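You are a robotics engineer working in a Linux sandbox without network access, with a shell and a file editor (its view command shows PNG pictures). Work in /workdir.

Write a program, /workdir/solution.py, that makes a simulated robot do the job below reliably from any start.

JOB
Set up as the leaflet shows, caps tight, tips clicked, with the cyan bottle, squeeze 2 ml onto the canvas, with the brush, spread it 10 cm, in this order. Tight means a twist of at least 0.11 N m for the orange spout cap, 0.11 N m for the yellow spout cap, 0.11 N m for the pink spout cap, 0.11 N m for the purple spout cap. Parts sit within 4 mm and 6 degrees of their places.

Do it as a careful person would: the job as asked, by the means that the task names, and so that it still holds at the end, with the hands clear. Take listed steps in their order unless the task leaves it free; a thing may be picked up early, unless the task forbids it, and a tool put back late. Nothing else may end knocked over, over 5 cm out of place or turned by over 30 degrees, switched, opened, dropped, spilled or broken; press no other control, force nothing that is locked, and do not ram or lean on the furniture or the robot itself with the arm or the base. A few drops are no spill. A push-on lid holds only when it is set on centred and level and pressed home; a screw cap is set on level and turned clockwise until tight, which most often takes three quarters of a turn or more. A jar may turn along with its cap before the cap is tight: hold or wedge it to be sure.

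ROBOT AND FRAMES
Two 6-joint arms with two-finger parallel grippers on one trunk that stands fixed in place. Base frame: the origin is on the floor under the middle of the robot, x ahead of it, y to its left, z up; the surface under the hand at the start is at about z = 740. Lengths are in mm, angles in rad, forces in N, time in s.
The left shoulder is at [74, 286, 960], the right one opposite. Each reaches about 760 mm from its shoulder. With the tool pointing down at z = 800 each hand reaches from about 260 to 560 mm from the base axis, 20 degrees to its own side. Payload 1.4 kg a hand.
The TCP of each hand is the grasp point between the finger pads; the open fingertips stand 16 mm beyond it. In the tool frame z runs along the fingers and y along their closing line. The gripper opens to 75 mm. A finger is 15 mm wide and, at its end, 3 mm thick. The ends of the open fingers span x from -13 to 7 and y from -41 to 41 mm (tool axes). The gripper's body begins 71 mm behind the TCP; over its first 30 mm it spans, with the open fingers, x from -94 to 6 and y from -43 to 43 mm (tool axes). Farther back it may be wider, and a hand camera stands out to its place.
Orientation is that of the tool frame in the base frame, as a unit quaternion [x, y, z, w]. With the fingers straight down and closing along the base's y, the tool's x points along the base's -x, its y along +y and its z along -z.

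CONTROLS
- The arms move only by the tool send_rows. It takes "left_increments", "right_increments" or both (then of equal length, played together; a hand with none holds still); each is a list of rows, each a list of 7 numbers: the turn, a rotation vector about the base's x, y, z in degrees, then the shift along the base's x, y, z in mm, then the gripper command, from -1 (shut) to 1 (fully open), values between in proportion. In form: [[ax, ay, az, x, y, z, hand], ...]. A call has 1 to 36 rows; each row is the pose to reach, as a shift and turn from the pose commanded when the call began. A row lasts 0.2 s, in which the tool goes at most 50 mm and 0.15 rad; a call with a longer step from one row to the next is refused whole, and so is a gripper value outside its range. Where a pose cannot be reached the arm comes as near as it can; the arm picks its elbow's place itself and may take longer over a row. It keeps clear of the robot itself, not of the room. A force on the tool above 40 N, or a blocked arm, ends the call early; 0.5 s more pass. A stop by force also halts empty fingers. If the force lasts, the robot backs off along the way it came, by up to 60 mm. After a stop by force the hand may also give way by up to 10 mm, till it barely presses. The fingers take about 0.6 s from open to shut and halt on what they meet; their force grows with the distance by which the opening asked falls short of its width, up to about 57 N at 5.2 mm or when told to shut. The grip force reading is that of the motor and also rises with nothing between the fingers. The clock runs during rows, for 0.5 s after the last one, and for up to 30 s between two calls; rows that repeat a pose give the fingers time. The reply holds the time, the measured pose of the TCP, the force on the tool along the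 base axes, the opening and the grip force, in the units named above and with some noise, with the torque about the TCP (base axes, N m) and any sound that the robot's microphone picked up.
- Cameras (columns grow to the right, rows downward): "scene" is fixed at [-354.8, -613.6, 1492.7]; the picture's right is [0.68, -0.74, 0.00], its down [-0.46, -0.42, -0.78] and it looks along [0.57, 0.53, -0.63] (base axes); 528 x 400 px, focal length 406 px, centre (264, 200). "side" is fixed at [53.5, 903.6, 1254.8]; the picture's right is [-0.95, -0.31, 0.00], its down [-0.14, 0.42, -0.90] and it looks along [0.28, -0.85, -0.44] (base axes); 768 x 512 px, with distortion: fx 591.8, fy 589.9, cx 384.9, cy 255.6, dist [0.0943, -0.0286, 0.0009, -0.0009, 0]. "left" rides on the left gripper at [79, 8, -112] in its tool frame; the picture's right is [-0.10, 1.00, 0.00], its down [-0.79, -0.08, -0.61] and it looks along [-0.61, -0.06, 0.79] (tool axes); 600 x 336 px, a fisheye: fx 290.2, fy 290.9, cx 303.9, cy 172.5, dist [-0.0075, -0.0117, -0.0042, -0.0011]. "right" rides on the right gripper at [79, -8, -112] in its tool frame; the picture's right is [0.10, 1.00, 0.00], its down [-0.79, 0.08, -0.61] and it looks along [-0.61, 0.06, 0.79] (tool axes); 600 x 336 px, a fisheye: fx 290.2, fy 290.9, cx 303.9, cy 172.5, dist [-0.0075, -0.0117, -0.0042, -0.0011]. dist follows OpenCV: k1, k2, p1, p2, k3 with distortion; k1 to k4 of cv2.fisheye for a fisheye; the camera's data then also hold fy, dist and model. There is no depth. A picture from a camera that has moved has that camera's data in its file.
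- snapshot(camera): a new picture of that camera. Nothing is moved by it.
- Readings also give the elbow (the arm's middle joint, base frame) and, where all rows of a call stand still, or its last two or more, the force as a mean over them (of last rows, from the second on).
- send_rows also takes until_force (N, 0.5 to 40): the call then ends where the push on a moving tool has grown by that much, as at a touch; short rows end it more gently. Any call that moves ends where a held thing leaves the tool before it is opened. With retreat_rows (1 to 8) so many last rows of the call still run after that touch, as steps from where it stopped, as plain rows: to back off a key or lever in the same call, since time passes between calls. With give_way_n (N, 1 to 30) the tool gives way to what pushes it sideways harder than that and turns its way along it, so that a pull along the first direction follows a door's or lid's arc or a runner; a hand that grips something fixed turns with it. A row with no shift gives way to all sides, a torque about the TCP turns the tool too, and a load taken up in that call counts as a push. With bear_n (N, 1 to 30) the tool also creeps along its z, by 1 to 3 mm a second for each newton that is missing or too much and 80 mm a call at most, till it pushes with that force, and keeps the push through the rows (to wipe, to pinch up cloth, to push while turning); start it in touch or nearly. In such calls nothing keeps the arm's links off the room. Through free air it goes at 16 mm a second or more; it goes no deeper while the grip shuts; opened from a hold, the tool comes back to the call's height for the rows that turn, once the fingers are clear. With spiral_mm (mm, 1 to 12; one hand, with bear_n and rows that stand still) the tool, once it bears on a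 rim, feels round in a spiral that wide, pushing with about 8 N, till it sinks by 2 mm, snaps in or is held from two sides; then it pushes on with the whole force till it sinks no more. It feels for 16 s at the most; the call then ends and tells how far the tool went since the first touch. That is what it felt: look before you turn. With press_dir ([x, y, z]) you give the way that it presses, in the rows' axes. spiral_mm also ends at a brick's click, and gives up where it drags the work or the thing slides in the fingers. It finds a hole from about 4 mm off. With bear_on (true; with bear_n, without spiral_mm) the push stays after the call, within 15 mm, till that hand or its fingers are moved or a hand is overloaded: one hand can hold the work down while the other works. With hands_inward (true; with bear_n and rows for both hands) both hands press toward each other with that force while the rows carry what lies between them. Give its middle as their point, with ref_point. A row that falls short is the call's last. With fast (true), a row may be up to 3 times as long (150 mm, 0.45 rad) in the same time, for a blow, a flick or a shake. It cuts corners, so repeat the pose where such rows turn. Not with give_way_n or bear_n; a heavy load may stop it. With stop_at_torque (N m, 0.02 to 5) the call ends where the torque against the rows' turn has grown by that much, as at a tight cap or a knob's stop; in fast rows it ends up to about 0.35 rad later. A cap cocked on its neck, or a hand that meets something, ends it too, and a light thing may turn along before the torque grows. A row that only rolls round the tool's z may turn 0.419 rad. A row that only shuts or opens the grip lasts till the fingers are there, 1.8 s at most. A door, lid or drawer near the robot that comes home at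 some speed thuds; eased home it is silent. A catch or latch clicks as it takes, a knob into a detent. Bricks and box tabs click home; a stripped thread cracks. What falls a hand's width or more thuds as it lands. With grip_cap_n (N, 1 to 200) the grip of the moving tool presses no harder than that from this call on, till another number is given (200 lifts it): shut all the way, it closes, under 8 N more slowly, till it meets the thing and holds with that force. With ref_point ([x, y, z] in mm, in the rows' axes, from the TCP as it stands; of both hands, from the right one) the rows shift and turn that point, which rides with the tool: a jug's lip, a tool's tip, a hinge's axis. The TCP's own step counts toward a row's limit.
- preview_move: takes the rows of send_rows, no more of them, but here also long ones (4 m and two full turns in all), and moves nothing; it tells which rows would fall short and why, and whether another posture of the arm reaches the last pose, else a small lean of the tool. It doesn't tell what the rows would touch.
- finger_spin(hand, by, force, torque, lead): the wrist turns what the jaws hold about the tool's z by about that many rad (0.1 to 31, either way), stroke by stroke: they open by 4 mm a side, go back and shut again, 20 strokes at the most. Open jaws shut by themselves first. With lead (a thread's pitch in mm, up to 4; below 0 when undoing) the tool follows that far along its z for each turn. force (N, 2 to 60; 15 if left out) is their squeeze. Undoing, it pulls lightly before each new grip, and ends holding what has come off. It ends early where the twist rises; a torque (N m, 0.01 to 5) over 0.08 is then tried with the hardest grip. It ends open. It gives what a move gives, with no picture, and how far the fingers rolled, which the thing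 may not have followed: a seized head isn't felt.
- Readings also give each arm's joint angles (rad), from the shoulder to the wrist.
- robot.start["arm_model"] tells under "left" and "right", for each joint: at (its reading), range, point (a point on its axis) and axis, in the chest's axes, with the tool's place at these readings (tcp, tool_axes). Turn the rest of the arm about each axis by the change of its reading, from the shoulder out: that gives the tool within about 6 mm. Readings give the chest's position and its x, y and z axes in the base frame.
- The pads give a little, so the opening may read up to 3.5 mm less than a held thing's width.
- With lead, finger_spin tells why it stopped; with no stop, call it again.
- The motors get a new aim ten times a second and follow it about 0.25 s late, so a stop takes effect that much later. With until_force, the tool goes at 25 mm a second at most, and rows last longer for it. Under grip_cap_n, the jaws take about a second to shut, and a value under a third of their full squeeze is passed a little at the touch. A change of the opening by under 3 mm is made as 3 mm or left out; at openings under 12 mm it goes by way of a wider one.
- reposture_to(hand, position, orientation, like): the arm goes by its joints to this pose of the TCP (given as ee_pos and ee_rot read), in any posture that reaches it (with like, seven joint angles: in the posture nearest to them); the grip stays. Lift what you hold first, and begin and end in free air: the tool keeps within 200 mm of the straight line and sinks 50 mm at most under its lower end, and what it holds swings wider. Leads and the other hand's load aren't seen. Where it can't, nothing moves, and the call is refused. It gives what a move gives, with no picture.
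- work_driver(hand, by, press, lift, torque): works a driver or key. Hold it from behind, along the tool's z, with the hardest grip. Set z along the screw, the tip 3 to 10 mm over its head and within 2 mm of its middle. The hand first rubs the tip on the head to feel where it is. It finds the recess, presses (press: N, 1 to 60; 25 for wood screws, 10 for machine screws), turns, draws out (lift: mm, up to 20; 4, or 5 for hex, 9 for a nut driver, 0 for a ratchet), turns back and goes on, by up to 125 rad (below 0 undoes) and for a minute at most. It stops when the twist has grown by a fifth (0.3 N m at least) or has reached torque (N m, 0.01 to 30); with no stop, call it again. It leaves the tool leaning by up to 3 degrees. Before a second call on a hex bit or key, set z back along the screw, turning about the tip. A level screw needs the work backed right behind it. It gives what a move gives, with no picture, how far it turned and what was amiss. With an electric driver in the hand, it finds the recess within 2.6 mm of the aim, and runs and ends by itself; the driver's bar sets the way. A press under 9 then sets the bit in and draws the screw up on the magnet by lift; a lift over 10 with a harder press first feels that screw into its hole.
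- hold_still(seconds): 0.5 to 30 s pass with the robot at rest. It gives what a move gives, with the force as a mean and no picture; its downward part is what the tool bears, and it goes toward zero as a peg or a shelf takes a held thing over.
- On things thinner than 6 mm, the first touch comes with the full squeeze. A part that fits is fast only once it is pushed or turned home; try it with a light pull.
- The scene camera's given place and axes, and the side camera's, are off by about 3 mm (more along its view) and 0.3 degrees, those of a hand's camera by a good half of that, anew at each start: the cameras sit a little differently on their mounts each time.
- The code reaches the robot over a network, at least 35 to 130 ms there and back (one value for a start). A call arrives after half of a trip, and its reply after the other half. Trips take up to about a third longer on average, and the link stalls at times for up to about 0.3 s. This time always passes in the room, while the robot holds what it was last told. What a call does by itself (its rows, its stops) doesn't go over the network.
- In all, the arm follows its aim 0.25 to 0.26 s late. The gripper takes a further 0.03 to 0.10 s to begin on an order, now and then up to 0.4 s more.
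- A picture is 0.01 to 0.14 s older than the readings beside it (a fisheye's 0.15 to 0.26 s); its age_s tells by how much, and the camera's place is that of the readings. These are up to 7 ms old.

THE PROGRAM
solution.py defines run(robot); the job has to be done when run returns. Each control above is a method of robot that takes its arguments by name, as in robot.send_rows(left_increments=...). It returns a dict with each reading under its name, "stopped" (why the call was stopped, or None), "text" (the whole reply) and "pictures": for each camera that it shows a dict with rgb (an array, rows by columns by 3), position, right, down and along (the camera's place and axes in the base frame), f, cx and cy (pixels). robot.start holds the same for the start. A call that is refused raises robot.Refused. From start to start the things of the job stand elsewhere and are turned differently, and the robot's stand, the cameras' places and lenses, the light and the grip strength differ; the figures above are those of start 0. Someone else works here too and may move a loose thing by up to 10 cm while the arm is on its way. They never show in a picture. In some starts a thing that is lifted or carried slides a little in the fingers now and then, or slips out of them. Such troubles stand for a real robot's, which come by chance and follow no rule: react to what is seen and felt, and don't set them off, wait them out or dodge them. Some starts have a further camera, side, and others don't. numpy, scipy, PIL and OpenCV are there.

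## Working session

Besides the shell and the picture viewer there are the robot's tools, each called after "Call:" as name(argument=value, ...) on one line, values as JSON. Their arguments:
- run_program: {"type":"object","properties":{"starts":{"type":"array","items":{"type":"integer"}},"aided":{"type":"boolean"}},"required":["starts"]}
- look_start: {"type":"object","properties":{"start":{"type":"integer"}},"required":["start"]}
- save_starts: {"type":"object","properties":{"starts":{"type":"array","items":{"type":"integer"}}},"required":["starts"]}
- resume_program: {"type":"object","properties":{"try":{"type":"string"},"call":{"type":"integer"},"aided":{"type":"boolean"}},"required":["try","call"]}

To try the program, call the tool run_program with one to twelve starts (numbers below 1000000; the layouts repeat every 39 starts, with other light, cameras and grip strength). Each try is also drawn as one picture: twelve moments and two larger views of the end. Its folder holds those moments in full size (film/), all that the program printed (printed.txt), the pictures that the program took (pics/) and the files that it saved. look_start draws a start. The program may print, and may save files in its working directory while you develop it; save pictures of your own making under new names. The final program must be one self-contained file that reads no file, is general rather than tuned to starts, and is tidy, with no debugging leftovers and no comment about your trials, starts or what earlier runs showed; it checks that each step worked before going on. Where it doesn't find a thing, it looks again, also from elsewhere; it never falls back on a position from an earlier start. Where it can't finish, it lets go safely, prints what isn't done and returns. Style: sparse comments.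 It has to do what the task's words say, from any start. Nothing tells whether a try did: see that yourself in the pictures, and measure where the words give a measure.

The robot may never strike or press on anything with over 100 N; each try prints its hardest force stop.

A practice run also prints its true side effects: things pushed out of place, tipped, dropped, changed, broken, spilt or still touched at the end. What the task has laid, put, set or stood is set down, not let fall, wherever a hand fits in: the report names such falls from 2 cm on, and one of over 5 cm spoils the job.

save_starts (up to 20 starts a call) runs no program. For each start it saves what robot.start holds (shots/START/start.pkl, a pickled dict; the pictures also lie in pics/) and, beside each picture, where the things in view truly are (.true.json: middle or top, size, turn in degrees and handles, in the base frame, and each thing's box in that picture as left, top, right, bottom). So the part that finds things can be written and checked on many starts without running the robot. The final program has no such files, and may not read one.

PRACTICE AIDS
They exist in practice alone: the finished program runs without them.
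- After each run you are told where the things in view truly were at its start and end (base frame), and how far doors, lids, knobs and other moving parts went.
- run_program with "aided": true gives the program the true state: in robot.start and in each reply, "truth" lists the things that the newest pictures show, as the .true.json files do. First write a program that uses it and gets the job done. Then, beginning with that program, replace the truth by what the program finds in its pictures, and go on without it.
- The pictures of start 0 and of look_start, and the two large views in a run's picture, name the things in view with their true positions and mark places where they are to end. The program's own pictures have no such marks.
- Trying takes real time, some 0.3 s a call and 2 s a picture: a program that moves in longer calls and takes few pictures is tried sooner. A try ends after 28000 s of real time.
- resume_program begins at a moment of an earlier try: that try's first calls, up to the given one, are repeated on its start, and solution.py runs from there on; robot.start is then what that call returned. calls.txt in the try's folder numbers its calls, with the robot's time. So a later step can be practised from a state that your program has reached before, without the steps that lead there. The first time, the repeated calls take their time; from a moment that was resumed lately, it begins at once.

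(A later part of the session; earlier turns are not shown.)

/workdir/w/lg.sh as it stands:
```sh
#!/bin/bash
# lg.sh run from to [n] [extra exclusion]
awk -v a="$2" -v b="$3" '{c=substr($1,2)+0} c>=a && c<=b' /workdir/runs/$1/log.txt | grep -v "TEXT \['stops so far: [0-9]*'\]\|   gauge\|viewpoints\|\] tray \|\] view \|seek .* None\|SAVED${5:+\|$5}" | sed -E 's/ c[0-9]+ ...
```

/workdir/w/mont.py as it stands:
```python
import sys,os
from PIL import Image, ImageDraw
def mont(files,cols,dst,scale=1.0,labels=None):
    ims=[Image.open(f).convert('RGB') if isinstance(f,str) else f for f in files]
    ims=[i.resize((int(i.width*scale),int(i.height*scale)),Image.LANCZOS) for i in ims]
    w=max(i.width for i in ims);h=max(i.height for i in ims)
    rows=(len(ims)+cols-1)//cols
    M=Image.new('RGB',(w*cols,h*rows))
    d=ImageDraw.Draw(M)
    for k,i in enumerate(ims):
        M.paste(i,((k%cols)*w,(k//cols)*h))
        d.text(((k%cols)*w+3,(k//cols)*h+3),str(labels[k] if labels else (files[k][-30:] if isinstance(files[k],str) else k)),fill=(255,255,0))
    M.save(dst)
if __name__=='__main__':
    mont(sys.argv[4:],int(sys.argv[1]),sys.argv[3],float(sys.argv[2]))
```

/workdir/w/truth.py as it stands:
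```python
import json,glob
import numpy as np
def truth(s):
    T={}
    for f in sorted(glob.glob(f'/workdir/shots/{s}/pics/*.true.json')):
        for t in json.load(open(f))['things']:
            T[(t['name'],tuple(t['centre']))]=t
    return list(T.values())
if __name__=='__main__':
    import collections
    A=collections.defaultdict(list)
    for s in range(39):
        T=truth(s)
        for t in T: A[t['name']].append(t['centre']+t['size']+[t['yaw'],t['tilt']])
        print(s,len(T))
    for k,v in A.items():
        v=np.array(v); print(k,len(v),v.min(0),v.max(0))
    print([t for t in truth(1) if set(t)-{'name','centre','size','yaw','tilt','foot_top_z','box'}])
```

View /workdir/runs/034_start50/film.png

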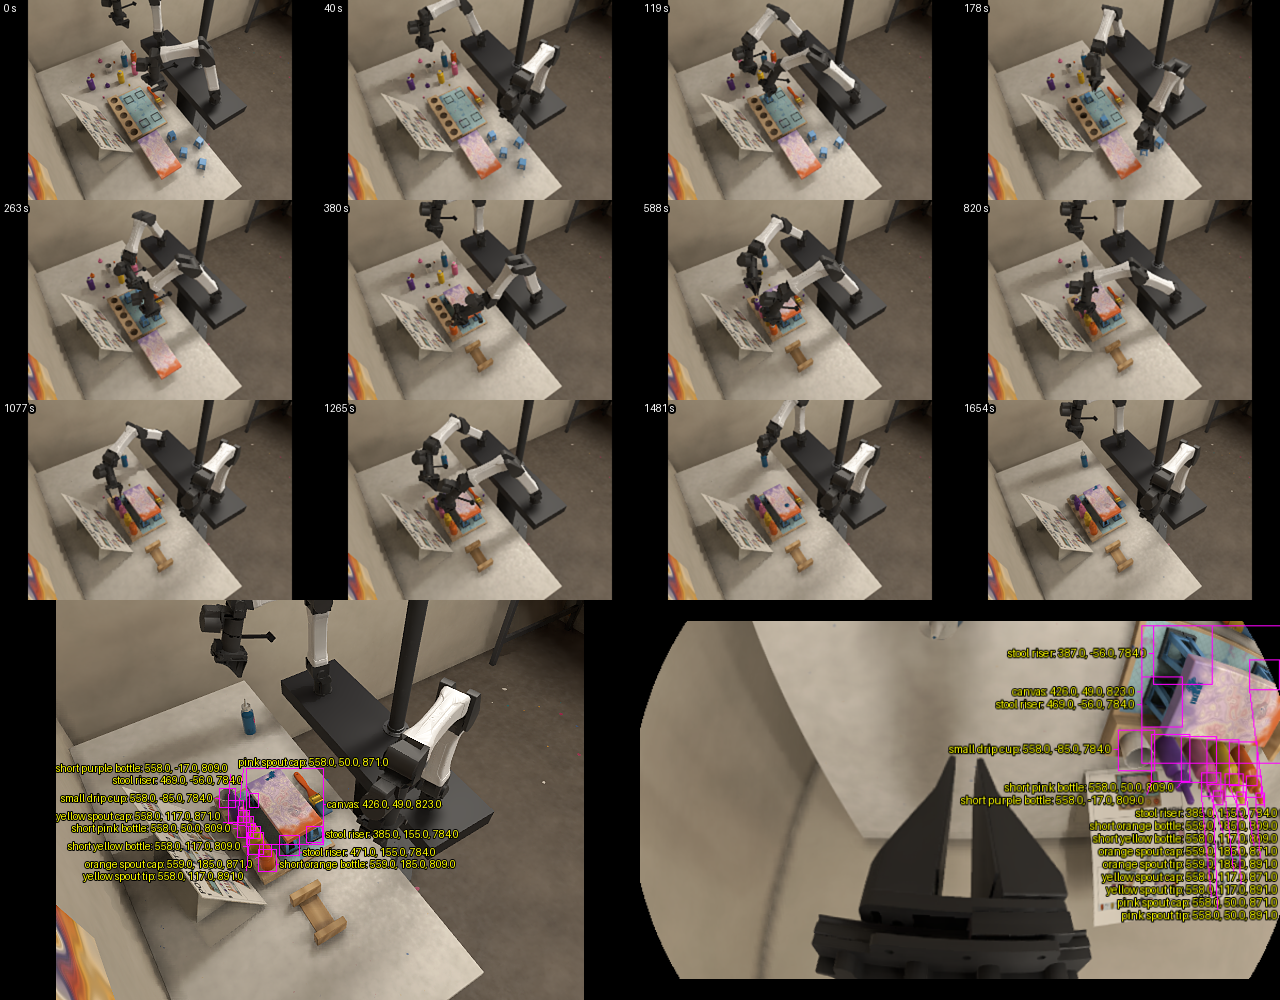

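```bash
cd /workdir/w; cat devhooks.py | sed -n 1,140p; ./lg.sh 034_start50 586 662 60 "tray|gauge|settle|viewpoints" | cut -c1-190
```

```text
import pickle, time, os
from PIL import Image, ImageDraw
np.set_printoptions(precision=2, suppress=True, linewidth=200)


class Dev:
    def __init__(self):
        self.log, self.n, self.calls, self.t, self.sends = None, 0, 0, 0, []
        self.quiet = False
    def note(self, *a):
        if self.log is None:
            self.log = open("log.txt", "w")
        print(f"[{self.calls} t{self.t:.0f} c{time.process_time():.0f}]", *[f"{x:.2f}" if isinstance(x, (float, np.floating)) else x for x in a], file=self.log, flush=True)
    def sent(self, arm, reply, options):
        self.t = reply["t"]
        s = arm.side
        self.note("  sent", s[0], "lag", ((arm.aim - arm.q) * 1000).round(), "miss", difference(arm.target, arm.pose)[:3].round(1), "gap", arm.gap, "gf", reply[s + "_grip_force"],
                  "F", reply.get(s + "_mean force", reply[s + "_ft_force"]), "T", reply[s + "_wrist_torque"], options or "", reply["stopped"] or "")
        extra = [l for l in reply["text"].split("\n") if not l.startswith(("t:", "left_", "right_", "chest ", "left joints", "right joints")) and l.strip()]
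        if extra and extra != [reply["stopped"]]:
            self.note("  TEXT", extra)
    def viewed(self, world, view):
        self.n += 1
        view.n, self.world = self.n, world
        self.note("view", self.n, view.arm.side, "placed" if view.placed else "-", "tray", world.calibration.x[-3:] * (1, 1, 57.3))
    def draw(self, world, view, tag="", things=None, scale=1.5):
        im = Image.fromarray(view.rgb).resize((int(view.rgb.shape[1] * scale), int(view.rgb.shape[0] * scale)), Image.BICUBIC)
        d = ImageDraw.Draw(im)
        for t in things or world.things:
            if t.local is None or norm(t.pose[:3, 3] - view.eye) > 700: continue
            for paint, pts, n, dep in outline(view, t, t.pose, world.standing() if things else ()):
                for x, y in (view.project(apply(t.pose, pts)) + 0.5) * scale - 0.5: d.point((x, y), fill=(255, 0, 0) if t.lost else (0, 255, 0))
        P = apply(world.tray.pose, TRAY_POINTS)
        for x, y in (view.project(P)[view.sees(P)] + 0.5) * scale - 0.5: d.point((x, y), fill=(255, 255, 0))
        im = im.rotate(180) if view.fisheye else im
        ImageDraw.Draw(im).text((5, 20), f"{view.n} {tag}", fill=(255, 255, 0))
        os.makedirs("v", exist_ok=True); im.save(f"v/{view.n:03d}.jpg", quality=88)
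    def surveyed(self, world, views):
        for v in views: self.draw(world, v, "survey")
        for t in world.things: self.note(t.name, None if t.lost else (t.pose[:3, 3], heading(t.pose) / DEG))
        for side in FEET: self.note(side, world.calibration.part(side) / Calibration.UNITS)
    def save(self, world, name):
        pickle.dump(dict(state=freeze(world), calls=self.calls, n=self.n), open(f"state_{name}.pkl", "wb"))
        self.note("SAVED", name, "call", self.calls)


def freeze(obj):
    import io
    class P(pickle.Pickler):
        def persistent_id(self, o):
            if isinstance(o, Counting): return "robot"
            if isinstance(o, type) and globals().get(o.__name__) is o and o.__module__ == __name__: return "class " + o.__name__
    b = io.BytesIO(); P(b).dump(obj); return b.getvalue()


def thaw(path, robot=None):
    import io
    D = pickle.load(open(path, "rb"))
    class U(pickle.Unpickler):
        def persistent_load(self, pid): return robot if pid == "robot" else globals()[pid[6:]]
    DEV.calls, DEV.n = D["calls"], D["n"]
    return U(io.BytesIO(D["state"])).load()


class Counting:
    """Counts the calls and keeps the replies for a replay."""
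    def __init__(self, robot):
        self.robot, self.start, self.Refused = robot, robot.start, robot.Refused
        self.file = open("replies.pkl", "wb")
        self.keep(robot.start, "start", {})
    def keep(self, reply, name, kw):
        slim = dict(reply); DEV.last_truth = reply.get("truth") or getattr(DEV, "last_truth", [])
        if name != "start":
            slim["pictures"] = {c: dict(p, rgb=cv2.imencode(".png", p["rgb"])[1]) for c, p in (reply.get("pictures") or {}).items()}
        pickle.dump((name, kw, slim), self.file); self.file.flush()
    def __getattr__(self, name):
        if name.startswith("__"): raise AttributeError(name)
        def call(**kw):
            reply = getattr(self.robot, name)(**kw)
            DEV.calls += 1
            self.keep(reply, name, kw)
            return reply
        return call


DEV = Dev()
D6 = (1, 1, 1, 57.3, 57.3, 57.3)


def dev_truth(world, *things, camera=None):
    if "truth" not in world.robot.start: return
    T = world.robot.snapshot(camera=camera or "scene").get("truth") or []
    if isinstance(T, dict): T = T.get("things", T)
    for t in T:
        if any(x.name.split()[0] in t["name"] for x in things):
            DEV.note("   TRUTH", t["name"], t["centre"], t.get("yaw"), t.get("tilt"))
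DEV.truth = dev_truth
def start_number():
    return int(os.getcwd().rsplit("start", 1)[1].split("_")[0])


def dev_both(world, arm, tag, things=None):
    things = things or [arm.held]
    for a in (world.other(arm), arm):
        p = world.robot.snapshot(camera=a.side)["pictures"][a.side]
        DEV.n += 1
        im = Image.fromarray(np.asarray(p["rgb"])[..., :3]).resize((900, 504), Image.BICUBIC).rotate(180)
        ImageDraw.Draw(im).text((5, 20), f"{DEV.n} {tag}", fill=(255, 255, 0)); os.makedirs("v", exist_ok=True); im.save(f"v/{DEV.n:03d}.jpg", quality=90)
DEV.both = dev_both
def dev_patch(view, pixels, patch):
    im = view.sample(np.ascontiguousarray(view.rgb), pixels).copy()
    marked = im.copy(); marked[patch & ~ndimage.binary_erosion(patch)] = (255, 255, 0)
    os.makedirs("v", exist_ok=True)
    Image.fromarray(np.vstack([marked[::-1, ::-1]])).save(f"v/p{view.n:03d}.png"); DEV.draw(DEV.world, view, "paint", [DEV.world.cyan])
DEV.patch = dev_patch
def dev_true(thing):
    T = getattr(DEV, "last_truth", [])
    if isinstance(T, dict): T = T.get("things", T)
    word = {"riser": "stool", "cup": "small"}.get(thing.kind, thing.kind)
    T = [t for t in T if word in t["name"] and (thing.paint not in COLOURS or thing.paint in t["name"])]
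    if not T: return ""
    t = min(T, key=lambda t: norm(np.array(t["centre"]) - thing.pose[:3, 3]))
    return f"| TRUE {t['centre']} yaw {t.get('yaw')} tilt {t.get('tilt')}"
DEV.true = dev_true
DEV.dose_test = lambda *a: None
Piece.empty, Arm.adrift, Arm.hold = False, False, None
[586 t1480] refit cyan bottle 0.63 50.00 [-0.97 -1.17 0.04 0. 0. 0. ] [1.12 0.93]
[586 t1480] STEP finding the paint
[587 t1485] sent l miss [ 0.5 -0.8 -1.8] gap 9.20 gf 0.00 
[588 t1485] refit canvas 0.83 67.00 [-0.44 0.78 0.04 -0.04 0. -0.2 ] [0.51 0.5 ]
[588 t1485] PLACED canvas [-2.66 -0.24 0. 0. 0. 1.63] [433.15 49.16]
[588 t1485] blob diameter 27.20 28.57
[588 t1485] BLOB from above 2.42 [-10.24 46.7 1. ] [-15. 55. 17.6]
[588 t1485] STEP spreading the paint
[589 t1489] sent l miss [-2.4 1.5 -4.5] gap 34.30 gf 0.00 
[590 t1489] refit brush 0.96 142.00 [0.3 0.73 0.28 0. 0. 0.31] [0.74 0.73]
[591 t1493] sent l miss [ 0.3 0.9 -0.1] gap 34.30 gf 0.00 
[591 t1493] settle [ 0.3 0.92 -0.13 2.3 -1.15 -1.34]
[592 t1495] sent l miss [ 0.4 0.5 -1.1] gap 34.30 gf 0.00 
[592 t1495] at grasp [ 0.46 0.49 -1.11] [309.43 -3.8 740.72]
[593 t1496] sent l miss [ 0.4 0.5 -1.2] gap 21.80 gf 53.80 {'grip_cap_n': 200.0} 
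[594 t1498] sent l miss [ 2. -2.2 5.1] gap 21.80 gf 54.70 
[595 t1502] sent l miss [ 2.7 0. -1. ] gap 21.80 gf 54.50 
[596 t1509] sent r miss [ 2.9 0.3 -0.5] gap 10.80 gf 0.00 
[598 t1509] slid? brush 1.00 0.73 0.00 
[598 t1509] measured brush ((0.80), (150.0)) [461.75 29.17 939.35] lean 39.83 
[599 t1514] sent l miss [ 1.4 -0.6 1.7] gap 21.80 gf 53.80 
[599 t1514] settle [ 1.36 -0.62 1.7 -5.56 -4.88 1.54]
[600 t1520] sent l miss [ 0.2 -1.2 0.1] gap 21.80 gf 53.70 
[603 t1522] sent l miss [0.5 0. 6.8] gap 21.80 gf 53.70 
[604 t1525] sent l miss [0.8 1. 4.9] gap 21.80 gf 54.30 
[606 t1525] slid? brush 1.00 0.78 0.00 
[606 t1525] measured brush ((0.82), (147.0)) [464.15 27.67 933.65] lean 38.36 
[607 t1530] sent l miss [1.3 0.7 1.1] gap 21.80 gf 54.00 
[607 t1530] settle [ 1.29 0.72 1.05 0.95 -6.25 -1.83]
[608 t1537] sent l miss [-0. -2.4 -1. ] gap 21.80 gf 53.60 
[611 t1539] sent l miss [-0.6 -1.1 7. ] gap 21.80 gf 54.50 
[612 t1545] sent r miss [ 0.9 -1.5 -3.8] gap 10.80 gf 0.00 
[613 t1545] refit canvas 0.82 57.00 [-0.2 -1.18 0.06 -0. -0.03 -0.03] [0.57 0.54]
[613 t1545] PLACED canvas [-3.02 -1.36 0. 0. 0. 1.67] [433.23 49.03]
[613 t1545] SMEAR 158.20
[613 t1545] STEP brush back
[614 t1548] sent r miss [ 1.2 -3.5 -0.1] gap 10.80 gf 0.00 
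[615 t1548] refit brush 0.80 107.00 [-5.3 0.09 0.01 0.01 -0. -1.5 ] [2.25 0.84]
[616 t1548] refit brush 0.80 106.00 [-2.67 0.5 0.08 0.01 -0. 0.26] [2.07 0.8 ]
[616 t1548] plan brush 1.52 left direct 8.00
[617 t1550] sent l miss [-2.5 -1. 4.6] gap 33.70 gf 0.10 
[618 t1550] refit brush 0.00 121.00 [0. 0. 0. 0. 0. 0.] [3.04 2.36]
[618 t1550] refit brush 0.00 121.00 [-0.09 -0.17 0. 0. -0. -0.02] [8.26 8.04]
[618 t1550] TROUBLE Failed the brush has been moved
[619 t1553] sent l miss [ 1.3 1.2 -7.1] gap 33.70 gf 0.00 
[620 t1560] sent r miss [ 2.6 -0.7 -0.6] gap 10.80 gf 0.10 
[621 t1564] sent l miss [-1.4 4. -4.3] gap 33.70 gf 0.10 
[622 t1564] slid? brush -2.00 0.00 0.00 
[622 t1564] measured brush ((0.0), (149.0)) [317.62 -12.79 765.32] lean 1.86 
[623 t1567] sent l miss [-2. 0.3 -0.5] gap 33.70 gf 0.10 
[623 t1567] settle [-2.02 0.25 -0.52 0.93 2.55 -8.67]
[624 t1569] sent l miss [-0.4 0.8 -1.1] gap 33.70 gf 0.10 
[624 t1569] down [ 0.47 -0.81 -1.77 -0.15 -0.26 0.11]
[625 t1569] sent l miss [-0.4 0.8 -1.1] gap 33.70 gf 0.10 
[626 t1571] sent l miss [ 0.8 -1.6 5.3] gap 33.70 gf 0.10 
[627 t1574] sent r miss [-2.6 0.8 0.3] gap 10.80 gf 0.00 
[628 t1577] sent r miss [-0.7 -0.3 -0.3] gap 10.80 gf 0.10 
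[629 t1577] find brush [ 496. -184.52 740. ] 0.01 0.58 84.00
[629 t1577] seek brush (0.58, array([ 479.67, -171.34, 739.94]))
[630 t1581] sent r miss [-1.8 -0.9 -2.2] gap 10.80 gf 0.10 
```

```bash
cd /workdir/w; ./lg.sh 034_start50 630 662 60 "tray|gauge|settle|viewpoints" | cut -c1-170; grep -n "painting" ../runs/034_start50/log.txt; grep -E "^\[(610|611|612) " ../runs/034_start50/log.txt | cut -c1-250; ls ../runs/034_start50/v | tail -32 | tr '\n' ' '
```

```text
[630 t1581] sent r miss [-1.8 -0.9 -2.2] gap 10.80 gf 0.10 
[631 t1581] refit brush 0.98 115.00 [-1.46 -4.04 -0.07 0.01 0.01 1.83] [0.65 0.51]
[631 t1581] plan brush 8.70 right [ 283.57 -130.81] 0.00
[632 t1585] sent r miss [ 0.3 -2.8 -3. ] gap 33.90 gf 0.10 
[633 t1585] refit brush 0.97 148.00 [ 2.49 -3.51 -0.24 0.04 0.04 0.84] [0.8 0.78]
[634 t1589] sent r miss [ 0.1 -1.1 0.4] gap 33.90 gf 0.10 
[634 t1589] settle [ 0.18 -1.09 0.35 -2.15 -1.18 1.59]
[635 t1591] sent r miss [ 0. -0.4 0.4] gap 33.90 gf 0.10 
[635 t1591] at grasp [ 0.08 -0.38 0.35] [ 480.7 -178.89 739.62]
[636 t1592] sent r miss [-0.1 0. 0.3] gap 22.00 gf 53.70 {'grip_cap_n': 200.0} 
[637 t1594] sent r miss [0.8 0.1 5.3] gap 22.00 gf 54.30 
[638 t1599] sent l miss [-2.3 1.8 1.9] gap 33.70 gf 0.10 
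[639 t1606] sent r miss [-1.6 -1.3 -1.1] gap 22.00 gf 54.20 
[640 t1606] slid? brush -2.00 0.70 0.00 
[640 t1606] measured brush ((0.92), (80.0)) [ 283.79 -128.95 767.77] lean 0.52 
[641 t1610] sent r miss [0. 0.1 0.3] gap 22.00 gf 53.70 
[641 t1610] settle [0.09 0.09 0.29 3.5 2.06 2.03]
[642 t1611] sent r miss [-1.3 0.3 -2.9] gap 22.00 gf 53.80 
[642 t1611] down [ 1.32 -0.29 -0.03 -0.08 -0.58 -0.12]
[643 t1612] sent r miss [-0.3 0.6 -1.5] gap 31.90 gf 0.00 
[644 t1614] sent r miss [-0.8 -0.3 1.8] gap 32.10 gf 0.10 
[645 t1617] sent r miss [-0.4 -0.5 2.6] gap 10.10 gf 0.00 
[646 t1617] refit brush 0.90 126.00 [-3.41 5.09 0.11 -0. -0. 2.06] [1.09 1.1 ]
[646 t1617] plan brush 1.10 left direct 16.00
[647 t1620] sent r miss [-0.9 -2.1 3. ] gap 10.10 gf 0.00 
[648 t1626] sent l miss [-1.3 2.1 -4.8] gap 33.70 gf 0.10 
[649 t1626] refit brush 0.96 137.00 [ 0.63 -0.23 0.62 0.02 0.02 0.23] [0.77 0.79]
[650 t1629] sent l miss [0. 0.5 1.5] gap 33.70 gf 0.00 
[650 t1629] settle [ 0.01 0.53 1.49 -4.53 1.1 -5.27]
[651 t1631] sent l miss [0.3 0.2 0.4] gap 33.70 gf 0.00 
[651 t1631] at grasp [0.36 0.17 0.38] [ 282.28 -126.25 740.74]
[652 t1632] sent l miss [-0. 0.4 -0.2] gap 21.80 gf 53.80 {'grip_cap_n': 200.0} 
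[653 t1634] sent l miss [ 0.8 -0.9 6.2] gap 21.80 gf 54.30 
[654 t1638] sent l miss [-0.1 1.2 -1.8] gap 21.80 gf 53.90 
[655 t1638] slid? brush -2.00 0.91 0.00 
[655 t1638] measured brush ((0.86), (88.0)) [309.08 -3.01 769.31] lean 0.06 
[656 t1642] sent l miss [ 1.7 -0.6 1.5] gap 21.80 gf 53.80 
[656 t1642] settle [ 1.75 -0.57 1.53 -3.33 -5.45 -0.91]
[657 t1643] sent l miss [-0.1 1. -5.9] gap 21.80 gf 53.60 
[657 t1643] down [ 0.26 -1.01 2.99 -0.39 -0.25 0.15]
[658 t1644] sent l miss [ 0.1 0.5 -2.7] gap 31.90 gf 0.10 
[659 t1646] sent l miss [ 0.9 -1.8 4.8] gap 31.90 gf 0.00 
[660 t1649] sent l miss [-1.4 -0.2 2.8] gap 9.50 gf 0.10 
[661 t1649] refit brush 0.97 95.00 [-1.38 -3.06 0.07 0. 0. -0.55] [1.09 1.18]
[662 t1654] sent l miss [-1.2 -0.4 2.5] gap 9.50 gf 0.10 
1356:[553 t1397 c149] painting 1 3.76 1.59 right 31.00 72.00 22.00 9.00
1357:[553 t1397 c149] painting -1 2.55 2.81 left 16.00 -96.00 22.00 6.00
[611 t1539 c156]   sent l lag [ -4. -13.  -8.  -1.  11.  -1.] miss [-0.6 -1.1  7. ] gap 21.80 gf 54.50 F [-0.8, 0.1, -1.0] T [-0.05, -0.03, -0.03]  
[611 t1539 c156]    viewpoints right False 400 106 [6.86 7.36 7.51] [ 0.46  0.31 -0.83] 333.97
[612 t1545 c157]   sent r lag [ -6.  -1.  11. -11.  10.  -7.] miss [ 0.9 -1.5 -3.8] gap 10.80 gf 0.00 F [-1.4, 1.0, 0.5] T [-0.01, -0.04, -0.01]  
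185.jpg 186.jpg 187.jpg 188.jpg 189.jpg 190.jpg 191.jpg 192.jpg 193.jpg 194.jpg 195.jpg 197.jpg 198.jpg 199.jpg 200.jpg 201.jpg 202.jpg 203.jpg 204.jpg 205.jpg 206.jpg 207.jpg 210.jpg 211.jpg 214.jpg 215.jpg 217.jpg 218.jpg p193.png p194.png p197.png p207.png 
```

```bash
cd /workdir/runs/034_start50/v; python /workdir/w/mont.py 2 0.75 /workdir/w/a.png 197.jpg 203.jpg 204.jpg 205.jpg 207.jpg 210.jpg 211.jpg 214.jpg
```

```text
(no output)
```

View /workdir/w/a.png

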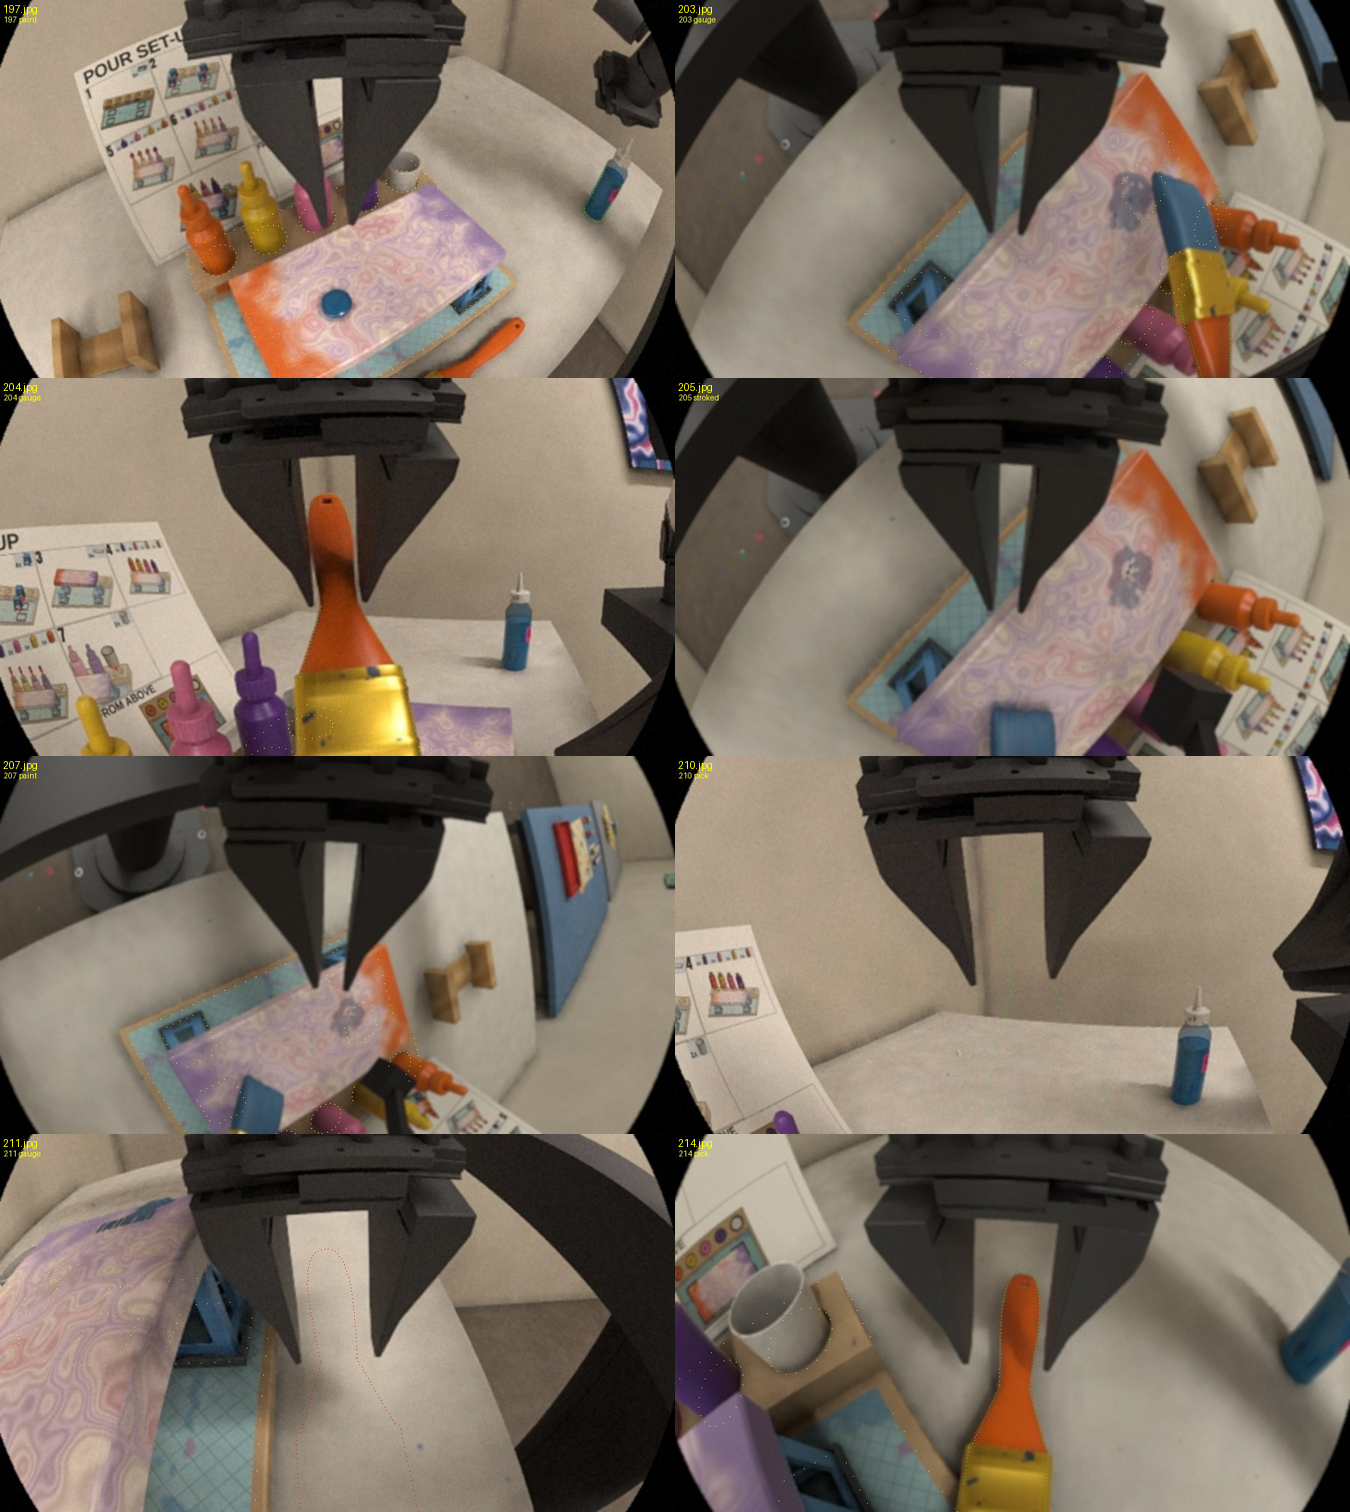

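```bash
cd /workdir/runs; F=""; for s in 43 46 47 48 50 51; do F="$F $(ls 034_start$s/v/p*.png | tail -2 | tr '\n' ' ')"; done; python /workdir/w/mont.py 2 1.2 /workdir/w/a.png $F; cat /workdir/w/dev.py | head -60; for s in 43 46 47 48 50 51; do echo "== $s"; awk '/STEP spreading/,/SMEAR/' 034_start$s/log.txt | grep -E "measured|sent" | sed -E 's/lag \[[^]]*\]//' | cut -c1-140 | sed -n 7,17p; done
```

```text
import sys,glob,pickle,json
sys.path.insert(0,'/workdir/w')
src=''.join(open(f).read() for f in sorted(glob.glob('/workdir/w/src/*.py')))+open('/workdir/w/devhooks.py').read()
open('/workdir/w/full.py','w').write(src)
from full import *
from truth import truth
from mont import mont
from PIL import Image, ImageDraw
np.set_printoptions(precision=2,suppress=True,linewidth=170)
def load(s): return pickle.load(open(f'/workdir/shots/{s}/start.pkl','rb'))
def true_tray(s):
    c=[t['centre'] for t in truth(s) if t['name']=='canvas'][0]; return shift(c[0]-81.6,c[1]-335.1,0.)
FOOT=FEET
def lock(cal,h,q,drift,p,gap,white,wide):
    pose,doubt=cal.expect(h,q,drift); v=View(p,pose,doubt); v.hand=h; v.gap=gap; tray=cal.tray()
    v.clear&=1-v.silhouette(finger_hulls(gap),4,MOUNTS[h])
    if h in white: v.white=white[h]
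    st=None; big=np.sqrt(doubt.diagonal()[:3].max())>3 or np.sqrt(doubt.diagonal()[3:].max())>0.7*DEG
    if big: st=nudged(pose,search(lambda x:tray_match(v,tray,nudged(pose,x),v.clear*0),doubt,count=1200 if wide else 300))
    f=fit_camera(v,tray,st,reaches=(8,5,3,2) if big else (5,3,2)); v.share=0 if f is None else f[3]; v.step=np.zeros(6)
    if v.share>0.5:
        v.step=difference(f[0],pose)*[1,1,1,57.3,57.3,57.3]
        v.pose=cal.learn(h,q,drift,*f[:3]); v.doubt=np.linalg.inv(np.linalg.inv(doubt)+f[1])
        if h not in white and v.balance(apply(cal.tray(),BARE_TABLE)): white[h]=v.white
    v.q=q; v.drift=drift
    return v
def old_views(run,s,verbose=False):
    D=pickle.load(open(f'/workdir/runs/{run}/data.pkl','rb'))
    cal=Calibration(); white={}
    for rnd in range(2):
        out=[]; prev={}; cal.covariance=np.diag(cal.SCALE**2) if rnd==0 else cal.covariance
        for i,p in enumerate(D['pics']):
            h=p['cam']
            if h not in FEET: continue
            L=D['log'][p['log']]; q=solve_joints(inverse(FEET[h])@View.stated_pose(p)@inverse(MOUNTS[h]))
            drift=np.clip((q-prev.get(h,q))/0.01,-1,1); prev[h]=q
            v=lock(cal,h,q,drift,p,L[h+'_finger_gap'],white,i==0); v.i=i; out.append(v)
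            if verbose and rnd==0: print(i,h,'share %.2f'%v.share,v.step,cal.x[-3:]*[1,1,57.3])
    return out,cal
def true_things(s,T=None):
    out=[]
    for t in T or truth(s):
        n=t['name']; w=n.split()
        kind,paint={'stool':('riser','sky'),'canvas':('canvas','marble'),'small':('cup','hollow')}.get(w[0]) or (('bottle',w[1]) if w[0]=='short' else (w[2],w[0]))
        th=Thing(n,kind,paint); c=t['centre']
        th.put(shift(c[0],c[1],t['foot_top_z'][0])@turn('z',(t['yaw']+(90 if kind=='canvas' else 0))*DEG)); out.append(th)
    return out
def kit():
    L=[Thing('canvas','canvas','marble'),Thing('brush','brush','orange')]+[Thing(f'riser {i}','riser','sky') for i in range(4)]
    L+=[Thing('cyan bottle','squeeze bottle','teal')]+[Thing(c+' bottle','bottle',c) for c in COLOURS]+[Thing('cup','cup','hollow')]
    return L+[Thing(c+' '+k,k,c) for k in('cap','tip') for c in COLOURS]
def draw(v,things,scale=1.5,others=None):
    im=Image.fromarray(v.rgb).resize((int(v.rgb.shape[1]*scale),int(v.rgb.shape[0]*scale)),Image.BICUBIC); d=ImageDraw.Draw(im)
    for t in things:
        if t.pose is None: continue
        for paint,pts,n,dep in outline(v,t,t.pose,[o for o in (others or things) if o.pose is not None]):
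            for x,y in (v.project(apply(t.pose,pts))+0.5)*scale-0.5: d.point((x,y),fill=(0,255,0))
    return im.rotate(180) if v.fisheye else im
def survey_offline(V,T,verbose=True,s=None):
    tray=Thing('tray','tray'); tray.put(T); known=[tray]; K=kit(); TT=true_things(s) if s is not None else []
== 43
[667 t1634 c153]   sent r  miss [-1.9 -0.1  1.3] gap 21.60 gf 53.30 F [-1.4, -1.6, -1.1] T [0.0, 0.03, 0.04]  
[668 t1638 c153]   sent l  miss [-1.6 -2.1 -0.8] gap 9.40 gf 0.10 F [-9.1, 2.6, -3.0] T [0.01, -0.07, 0.0]  
[670 t1638 c154] measured brush (np.float64(0.863249755885503), np.float64(146.0)) [407.23  18.91 906.43] lean 21.34 
[671 t1642 c154]   sent r  miss [-1.3 -0.5  2.7] gap 21.60 gf 53.00 F [2.1, 1.0, 0.0] T [-0.01, 0.01, 0.0]  
[672 t1649 c154]   sent r  miss [-1.5 -4.1  0.4] gap 21.60 gf 52.60 F [3.7, 1.5, 0.7] T [0.07, 0.03, -0.04]  
[675 t1651 c154]   sent r  miss [ 2.3 -1.   5.1] gap 21.60 gf 53.10 F [-1.1, -0.2, -2.3] T [0.05, -0.01, 0.0]  
[676 t1654 c154]   sent r  miss [-0.3 -0.1  0.4] gap 21.60 gf 52.50 F [-0.3, -1.2, -0.4] T [0.01, 0.02, 0.0]  
[678 t1654 c155] measured brush (np.float64(0.8379890560324675), np.float64(153.0)) [406.05  21.35 905.33] lean 21.55 
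[679 t1659 c155]   sent r  miss [-0.2  0.3  1.8] gap 21.60 gf 53.70 F [0.2, -0.2, -0.2] T [-0.01, 0.02, 0.02]  
[680 t1666 c156]   sent r  miss [-3.  -4.2 -1. ] gap 21.60 gf 52.80 F [2.3, 1.6, -0.2] T [0.05, -0.05, -0.06]  
[683 t1667 c156]   sent r  miss [ 0.9 -0.5  4.8] gap 21.60 gf 52.70 F [-0.3, -0.6, -1.9] T [0.01, 0.01, -0.03]  
== 46
[619 t1556 c148]   sent r  miss [ 1.4 -0.5 -1.4] gap 21.70 gf 54.00 F [3.6, 3.9, 0.6] T [-0.05, 0.05, 0.0]  
[620 t1559 c148]   sent l  miss [-1.4 -1.9 -2.9] gap 9.40 gf 0.00 F [0.6, 0.1, 0.1] T [0.04, -0.02, 0.02]  
[622 t1559 c149] measured brush (np.float64(0.8582658835252126), np.float64(150.0)) [386.74 -16.67 909.14] lean 21.45 
[623 t1564 c149]   sent r  miss [0.9 0.5 0.6] gap 21.70 gf 54.10 F [0.7, 0.7, -0.2] T [-0.02, 0.02, 0.03]  
[624 t1570 c149]   sent r  miss [-1.6 -1.5 -0.3] gap 21.70 gf 54.20 F [0.8, 1.3, -0.2] T [0.01, -0.04, -0.02]  
[627 t1572 c149]   sent r  miss [ 1.1 -0.3  3.4] gap 21.70 gf 54.30 F [1.1, 0.5, -1.3] T [0.0, 0.0, 0.03]  
[628 t1575 c149]   sent r  miss [ 0.1  1.5 -2.9] gap 21.70 gf 54.20 F [-0.6, -1.9, -1.0] T [-0.03, 0.02, 0.06]  
[630 t1575 c150] measured brush (np.float64(0.8277675736891595), np.float64(152.0)) [389.56 -18.55 909.15] lean 21.39 
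[631 t1580 c150]   sent r  miss [0.6 0.1 0.7] gap 21.70 gf 54.20 F [4.6, 3.7, -0.2] T [-0.08, 0.03, 0.06]  
[632 t1587 c150]   sent r  miss [-2.9 -3.4 -1.2] gap 21.70 gf 53.40 F [1.9, 1.9, 0.2] T [0.06, 0.04, -0.05]  
[635 t1588 c150]   sent r  miss [ 1.4 -1.5  2.8] gap 21.70 gf 54.00 F [-0.1, -0.4, -1.2] T [0.02, 0.03, -0.03]  
== 47
[709 t1748 c159]   sent l  miss [ 0.4 -1.1  5.2] gap 21.80 gf 54.20 F [-0.4, -0.9, -0.6] T [0.0, -0.06, 0.04]  
[710 t1756 c160]   sent l  miss [-0.6  0.5  2.7] gap 21.80 gf 54.00 F [6.9, -1.7, 0.9] T [0.01, 0.04, 0.02]  
[711 t1760 c160]   sent r  miss [-1.2  0.9 -1.5] gap 8.70 gf 0.20 F [-4.1, -1.4, -1.7] T [0.0, 0.02, -0.03]  
[713 t1760 c161] measured brush (np.float64(0.6341639630934771), np.float64(170.0)) [483.79 153.17 903.29] lean 21.86 
[714 t1764 c161]   sent l  miss [-0.7  0.   1.6] gap 21.80 gf 53.50 F [-8.3, 2.3, -2.7] T [0.01, -0.05, -0.01]  
[715 t1771 c161]   sent l  miss [-0.9  3.3  0.3] gap 21.80 gf 54.10 F [-0.6, -0.3, -0.4] T [-0.05, 0.03, -0.01]  
[718 t1773 c161]   sent l  miss [-1.5  4.4  0.6] gap 21.80 gf 54.80 F [-3.1, 0.1, -3.9] T [-0.05, -0.07, -0.01]  
[719 t1775 c161]   sent l  miss [-2.5 -0.9 -1.2] gap 21.80 gf 53.60 F [-2.3, 0.9, -1.6] T [-0.04, -0.05, -0.02]  
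[721 t1775 c162] measured brush (np.float64(0.5990488640097684), np.float64(172.0)) [488.16 159.17 908.06] lean 22.16 
[722 t1780 c162]   sent l  miss [-0.7  1.5 -0.6] gap 21.80 gf 53.70 F [5.2, -1.6, -1.2] T [0.0, -0.07, 0.01]  
[723 t1787 c162]   sent l  miss [-0.3  2.6 -1.2] gap 21.80 gf 53.80 F [3.1, 0.7, 1.1] T [-0.08, -0.02, 0.02]  
== 48
[592 t1484 c149]   sent l  miss [ 0.9 -0.2 -4.4] gap 9.00 gf 0.00 F [-0.7, 0.5, 1.1] T [0.04, 0.02, 0.0]  
[594 t1484 c149] measured brush (np.float64(0.9527387550408891), np.float64(139.0)) [410.82 -41.35 907.31] lean 21.87 
[595 t1489 c150]   sent r  miss [1.3 1.  1. ] gap 21.60 gf 60.10 F [-0.9, -0.7, -0.4] T [0.0, -0.01, -0.01]  
[596 t1496 c150]   sent r  miss [-3.1 -1.8  0.2] gap 21.60 gf 60.00 F [1.8, 1.4, 0.3] T [0.02, -0.01, -0.02]  
[599 t1497 c150]   sent r  miss [-0.4 -0.4  4.3] gap 21.60 gf 60.00 F [1.9, 1.7, -1.2] T [0.04, -0.03, 0.03]  
[600 t1500 c150]   sent r  miss [-1.4  0.7  0.2] gap 21.60 gf 59.90 F [-7.8, -4.5, -3.0] T [-0.03, -0.1, -0.02]  
[602 t1500 c151] measured brush (np.float64(0.9569680631583464), np.float64(141.0)) [412.73 -39.67 905.64] lean 21.90 
[603 t1505 c151]   sent r  miss [0.3 0.  0.6] gap 21.60 gf 60.00 F [0.5, 0.3, -0.4] T [-0.06, 0.05, 0.02]  
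[604 t1511 c151]   sent r  miss [-2.4 -2.9  0.4] gap 21.60 gf 60.30 F [2.1, 1.6, 0.0] T [0.02, 0.01, -0.03]  
[607 t1513 c151]   sent r  miss [ 0.8 -1.4  4.2] gap 21.60 gf 60.00 F [-0.3, 0.6, -2.4] T [0.04, -0.01, 0.01]  
[608 t1516 c151]   sent l  miss [-1.3  0.6 -0.9] gap 9.00 gf 0.10 F [0.2, -0.2, -0.2] T [0.02, -0.08, 0.02]  
== 50
[596 t1509 c154]   sent r  miss [ 2.9  0.3 -0.5] gap 10.80 gf 0.00 F [-1.4, -5.0, 0.0] T [0.0, 0.03, 0.02]  
[598 t1509 c154] measured brush (np.float64(0.8080154291788737), np.float64(150.0)) [461.75  29.17 939.35] lean 39.83 
[599 t1514 c154]   sent l  miss [ 1.4 -0.6  1.7] gap 21.80 gf 53.80 F [2.4, -1.3, 0.4] T [0.01, 0.02, 0.02]  
[600 t1520 c154]   sent l  miss [ 0.2 -1.2  0.1] gap 21.80 gf 53.70 F [-0.6, 0.1, -0.5] T [-0.02, 0.01, -0.07]  
[603 t1522 c155]   sent l  miss [0.5 0.  6.8] gap 21.80 gf 53.70 F [-4.8, 5.1, -2.7] T [-0.05, -0.05, -0.02]  
[604 t1525 c155]   sent l  miss [0.8 1.  4.9] gap 21.80 gf 54.30 F [1.3, -1.2, -1.2] T [0.0, 0.0, 0.05]  
[606 t1525 c156] measured brush (np.float64(0.8224546730923815), np.float64(147.0)) [464.15  27.67 933.65] lean 38.36 
[607 t1530 c156]   sent l  miss [1.3 0.7 1.1] gap 21.80 gf 54.00 F [3.2, -1.6, 0.1] T [0.0, -0.01, -0.02]  
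[608 t1537 c156]   sent l  miss [-0.  -2.4 -1. ] gap 21.80 gf 53.60 F [-2.5, 1.5, -0.7] T [-0.03, -0.01, 0.0]  
[611 t1539 c156]   sent l  miss [-0.6 -1.1  7. ] gap 21.80 gf 54.50 F [-0.8, 0.1, -1.0] T [-0.05, -0.03, -0.03]  
[612 t1545 c157]   sent r  miss [ 0.9 -1.5 -3.8] gap 10.80 gf 0.00 F [-1.4, 1.0, 0.5] T [-0.01, -0.04, -0.01]  
== 51
[583 t1519 c147]   sent r  miss [ 2.8  0.5 -2. ] gap 10.20 gf 0.10 F [-1.1, -0.9, -0.8] T [-0.06, 0.04, -0.02]  
[585 t1519 c148] measured brush (np.float64(0.7292242208238464), np.float64(181.0)) [464.96  95.66 908.89] lean 21.49 
[586 t1523 c148]   sent l  miss [0.9 0.6 1.8] gap 21.90 gf 54.20 F [0.5, -0.3, -0.6] T [0.03, 0.0, -0.01]  
[587 t1530 c148]   sent l  miss [-1.4  0.5 -0.7] gap 21.90 gf 54.30 F [2.4, -0.8, 0.4] T [-0.05, 0.07, 0.05]  
[590 t1532 c148]   sent l  miss [-0.7  0.5  4.2] gap 21.90 gf 53.90 F [-0.3, 0.3, -2.3] T [-0.01, -0.02, 0.02]  
[591 t1534 c148]   sent l  miss [-2.  -0.2 -1.8] gap 21.90 gf 54.10 F [-1.0, 0.1, -0.8] T [0.0, -0.03, -0.01]  
[593 t1534 c149] measured brush (np.float64(0.7026865576620156), np.float64(177.0)) [468.81  99.8  908.48] lean 21.67 
[594 t1539 c149]   sent l  miss [-0.8 -0.1 -0.3] gap 21.90 gf 53.80 F [1.4, -1.1, -0.5] T [0.07, 0.03, 0.03]  
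[595 t1546 c149]   sent l  miss [ 0.2  3.5 -1.4] gap 21.90 gf 53.80 F [5.0, -0.2, 1.5] T [-0.08, 0.02, -0.04]  
[598 t1548 c149]   sent l  miss [-0.1  1.9  3.3] gap 21.90 gf 54.40 F [-1.3, 0.2, -2.0] T [-0.03, -0.03, 0.0]  
[599 t1555 c149]   sent r  miss [-1.1  0.1  0.7] gap 10.20 gf 0.00 F [-1.3, 1.2, -1.9] T [-0.03, 0.05, 0.0]  
```

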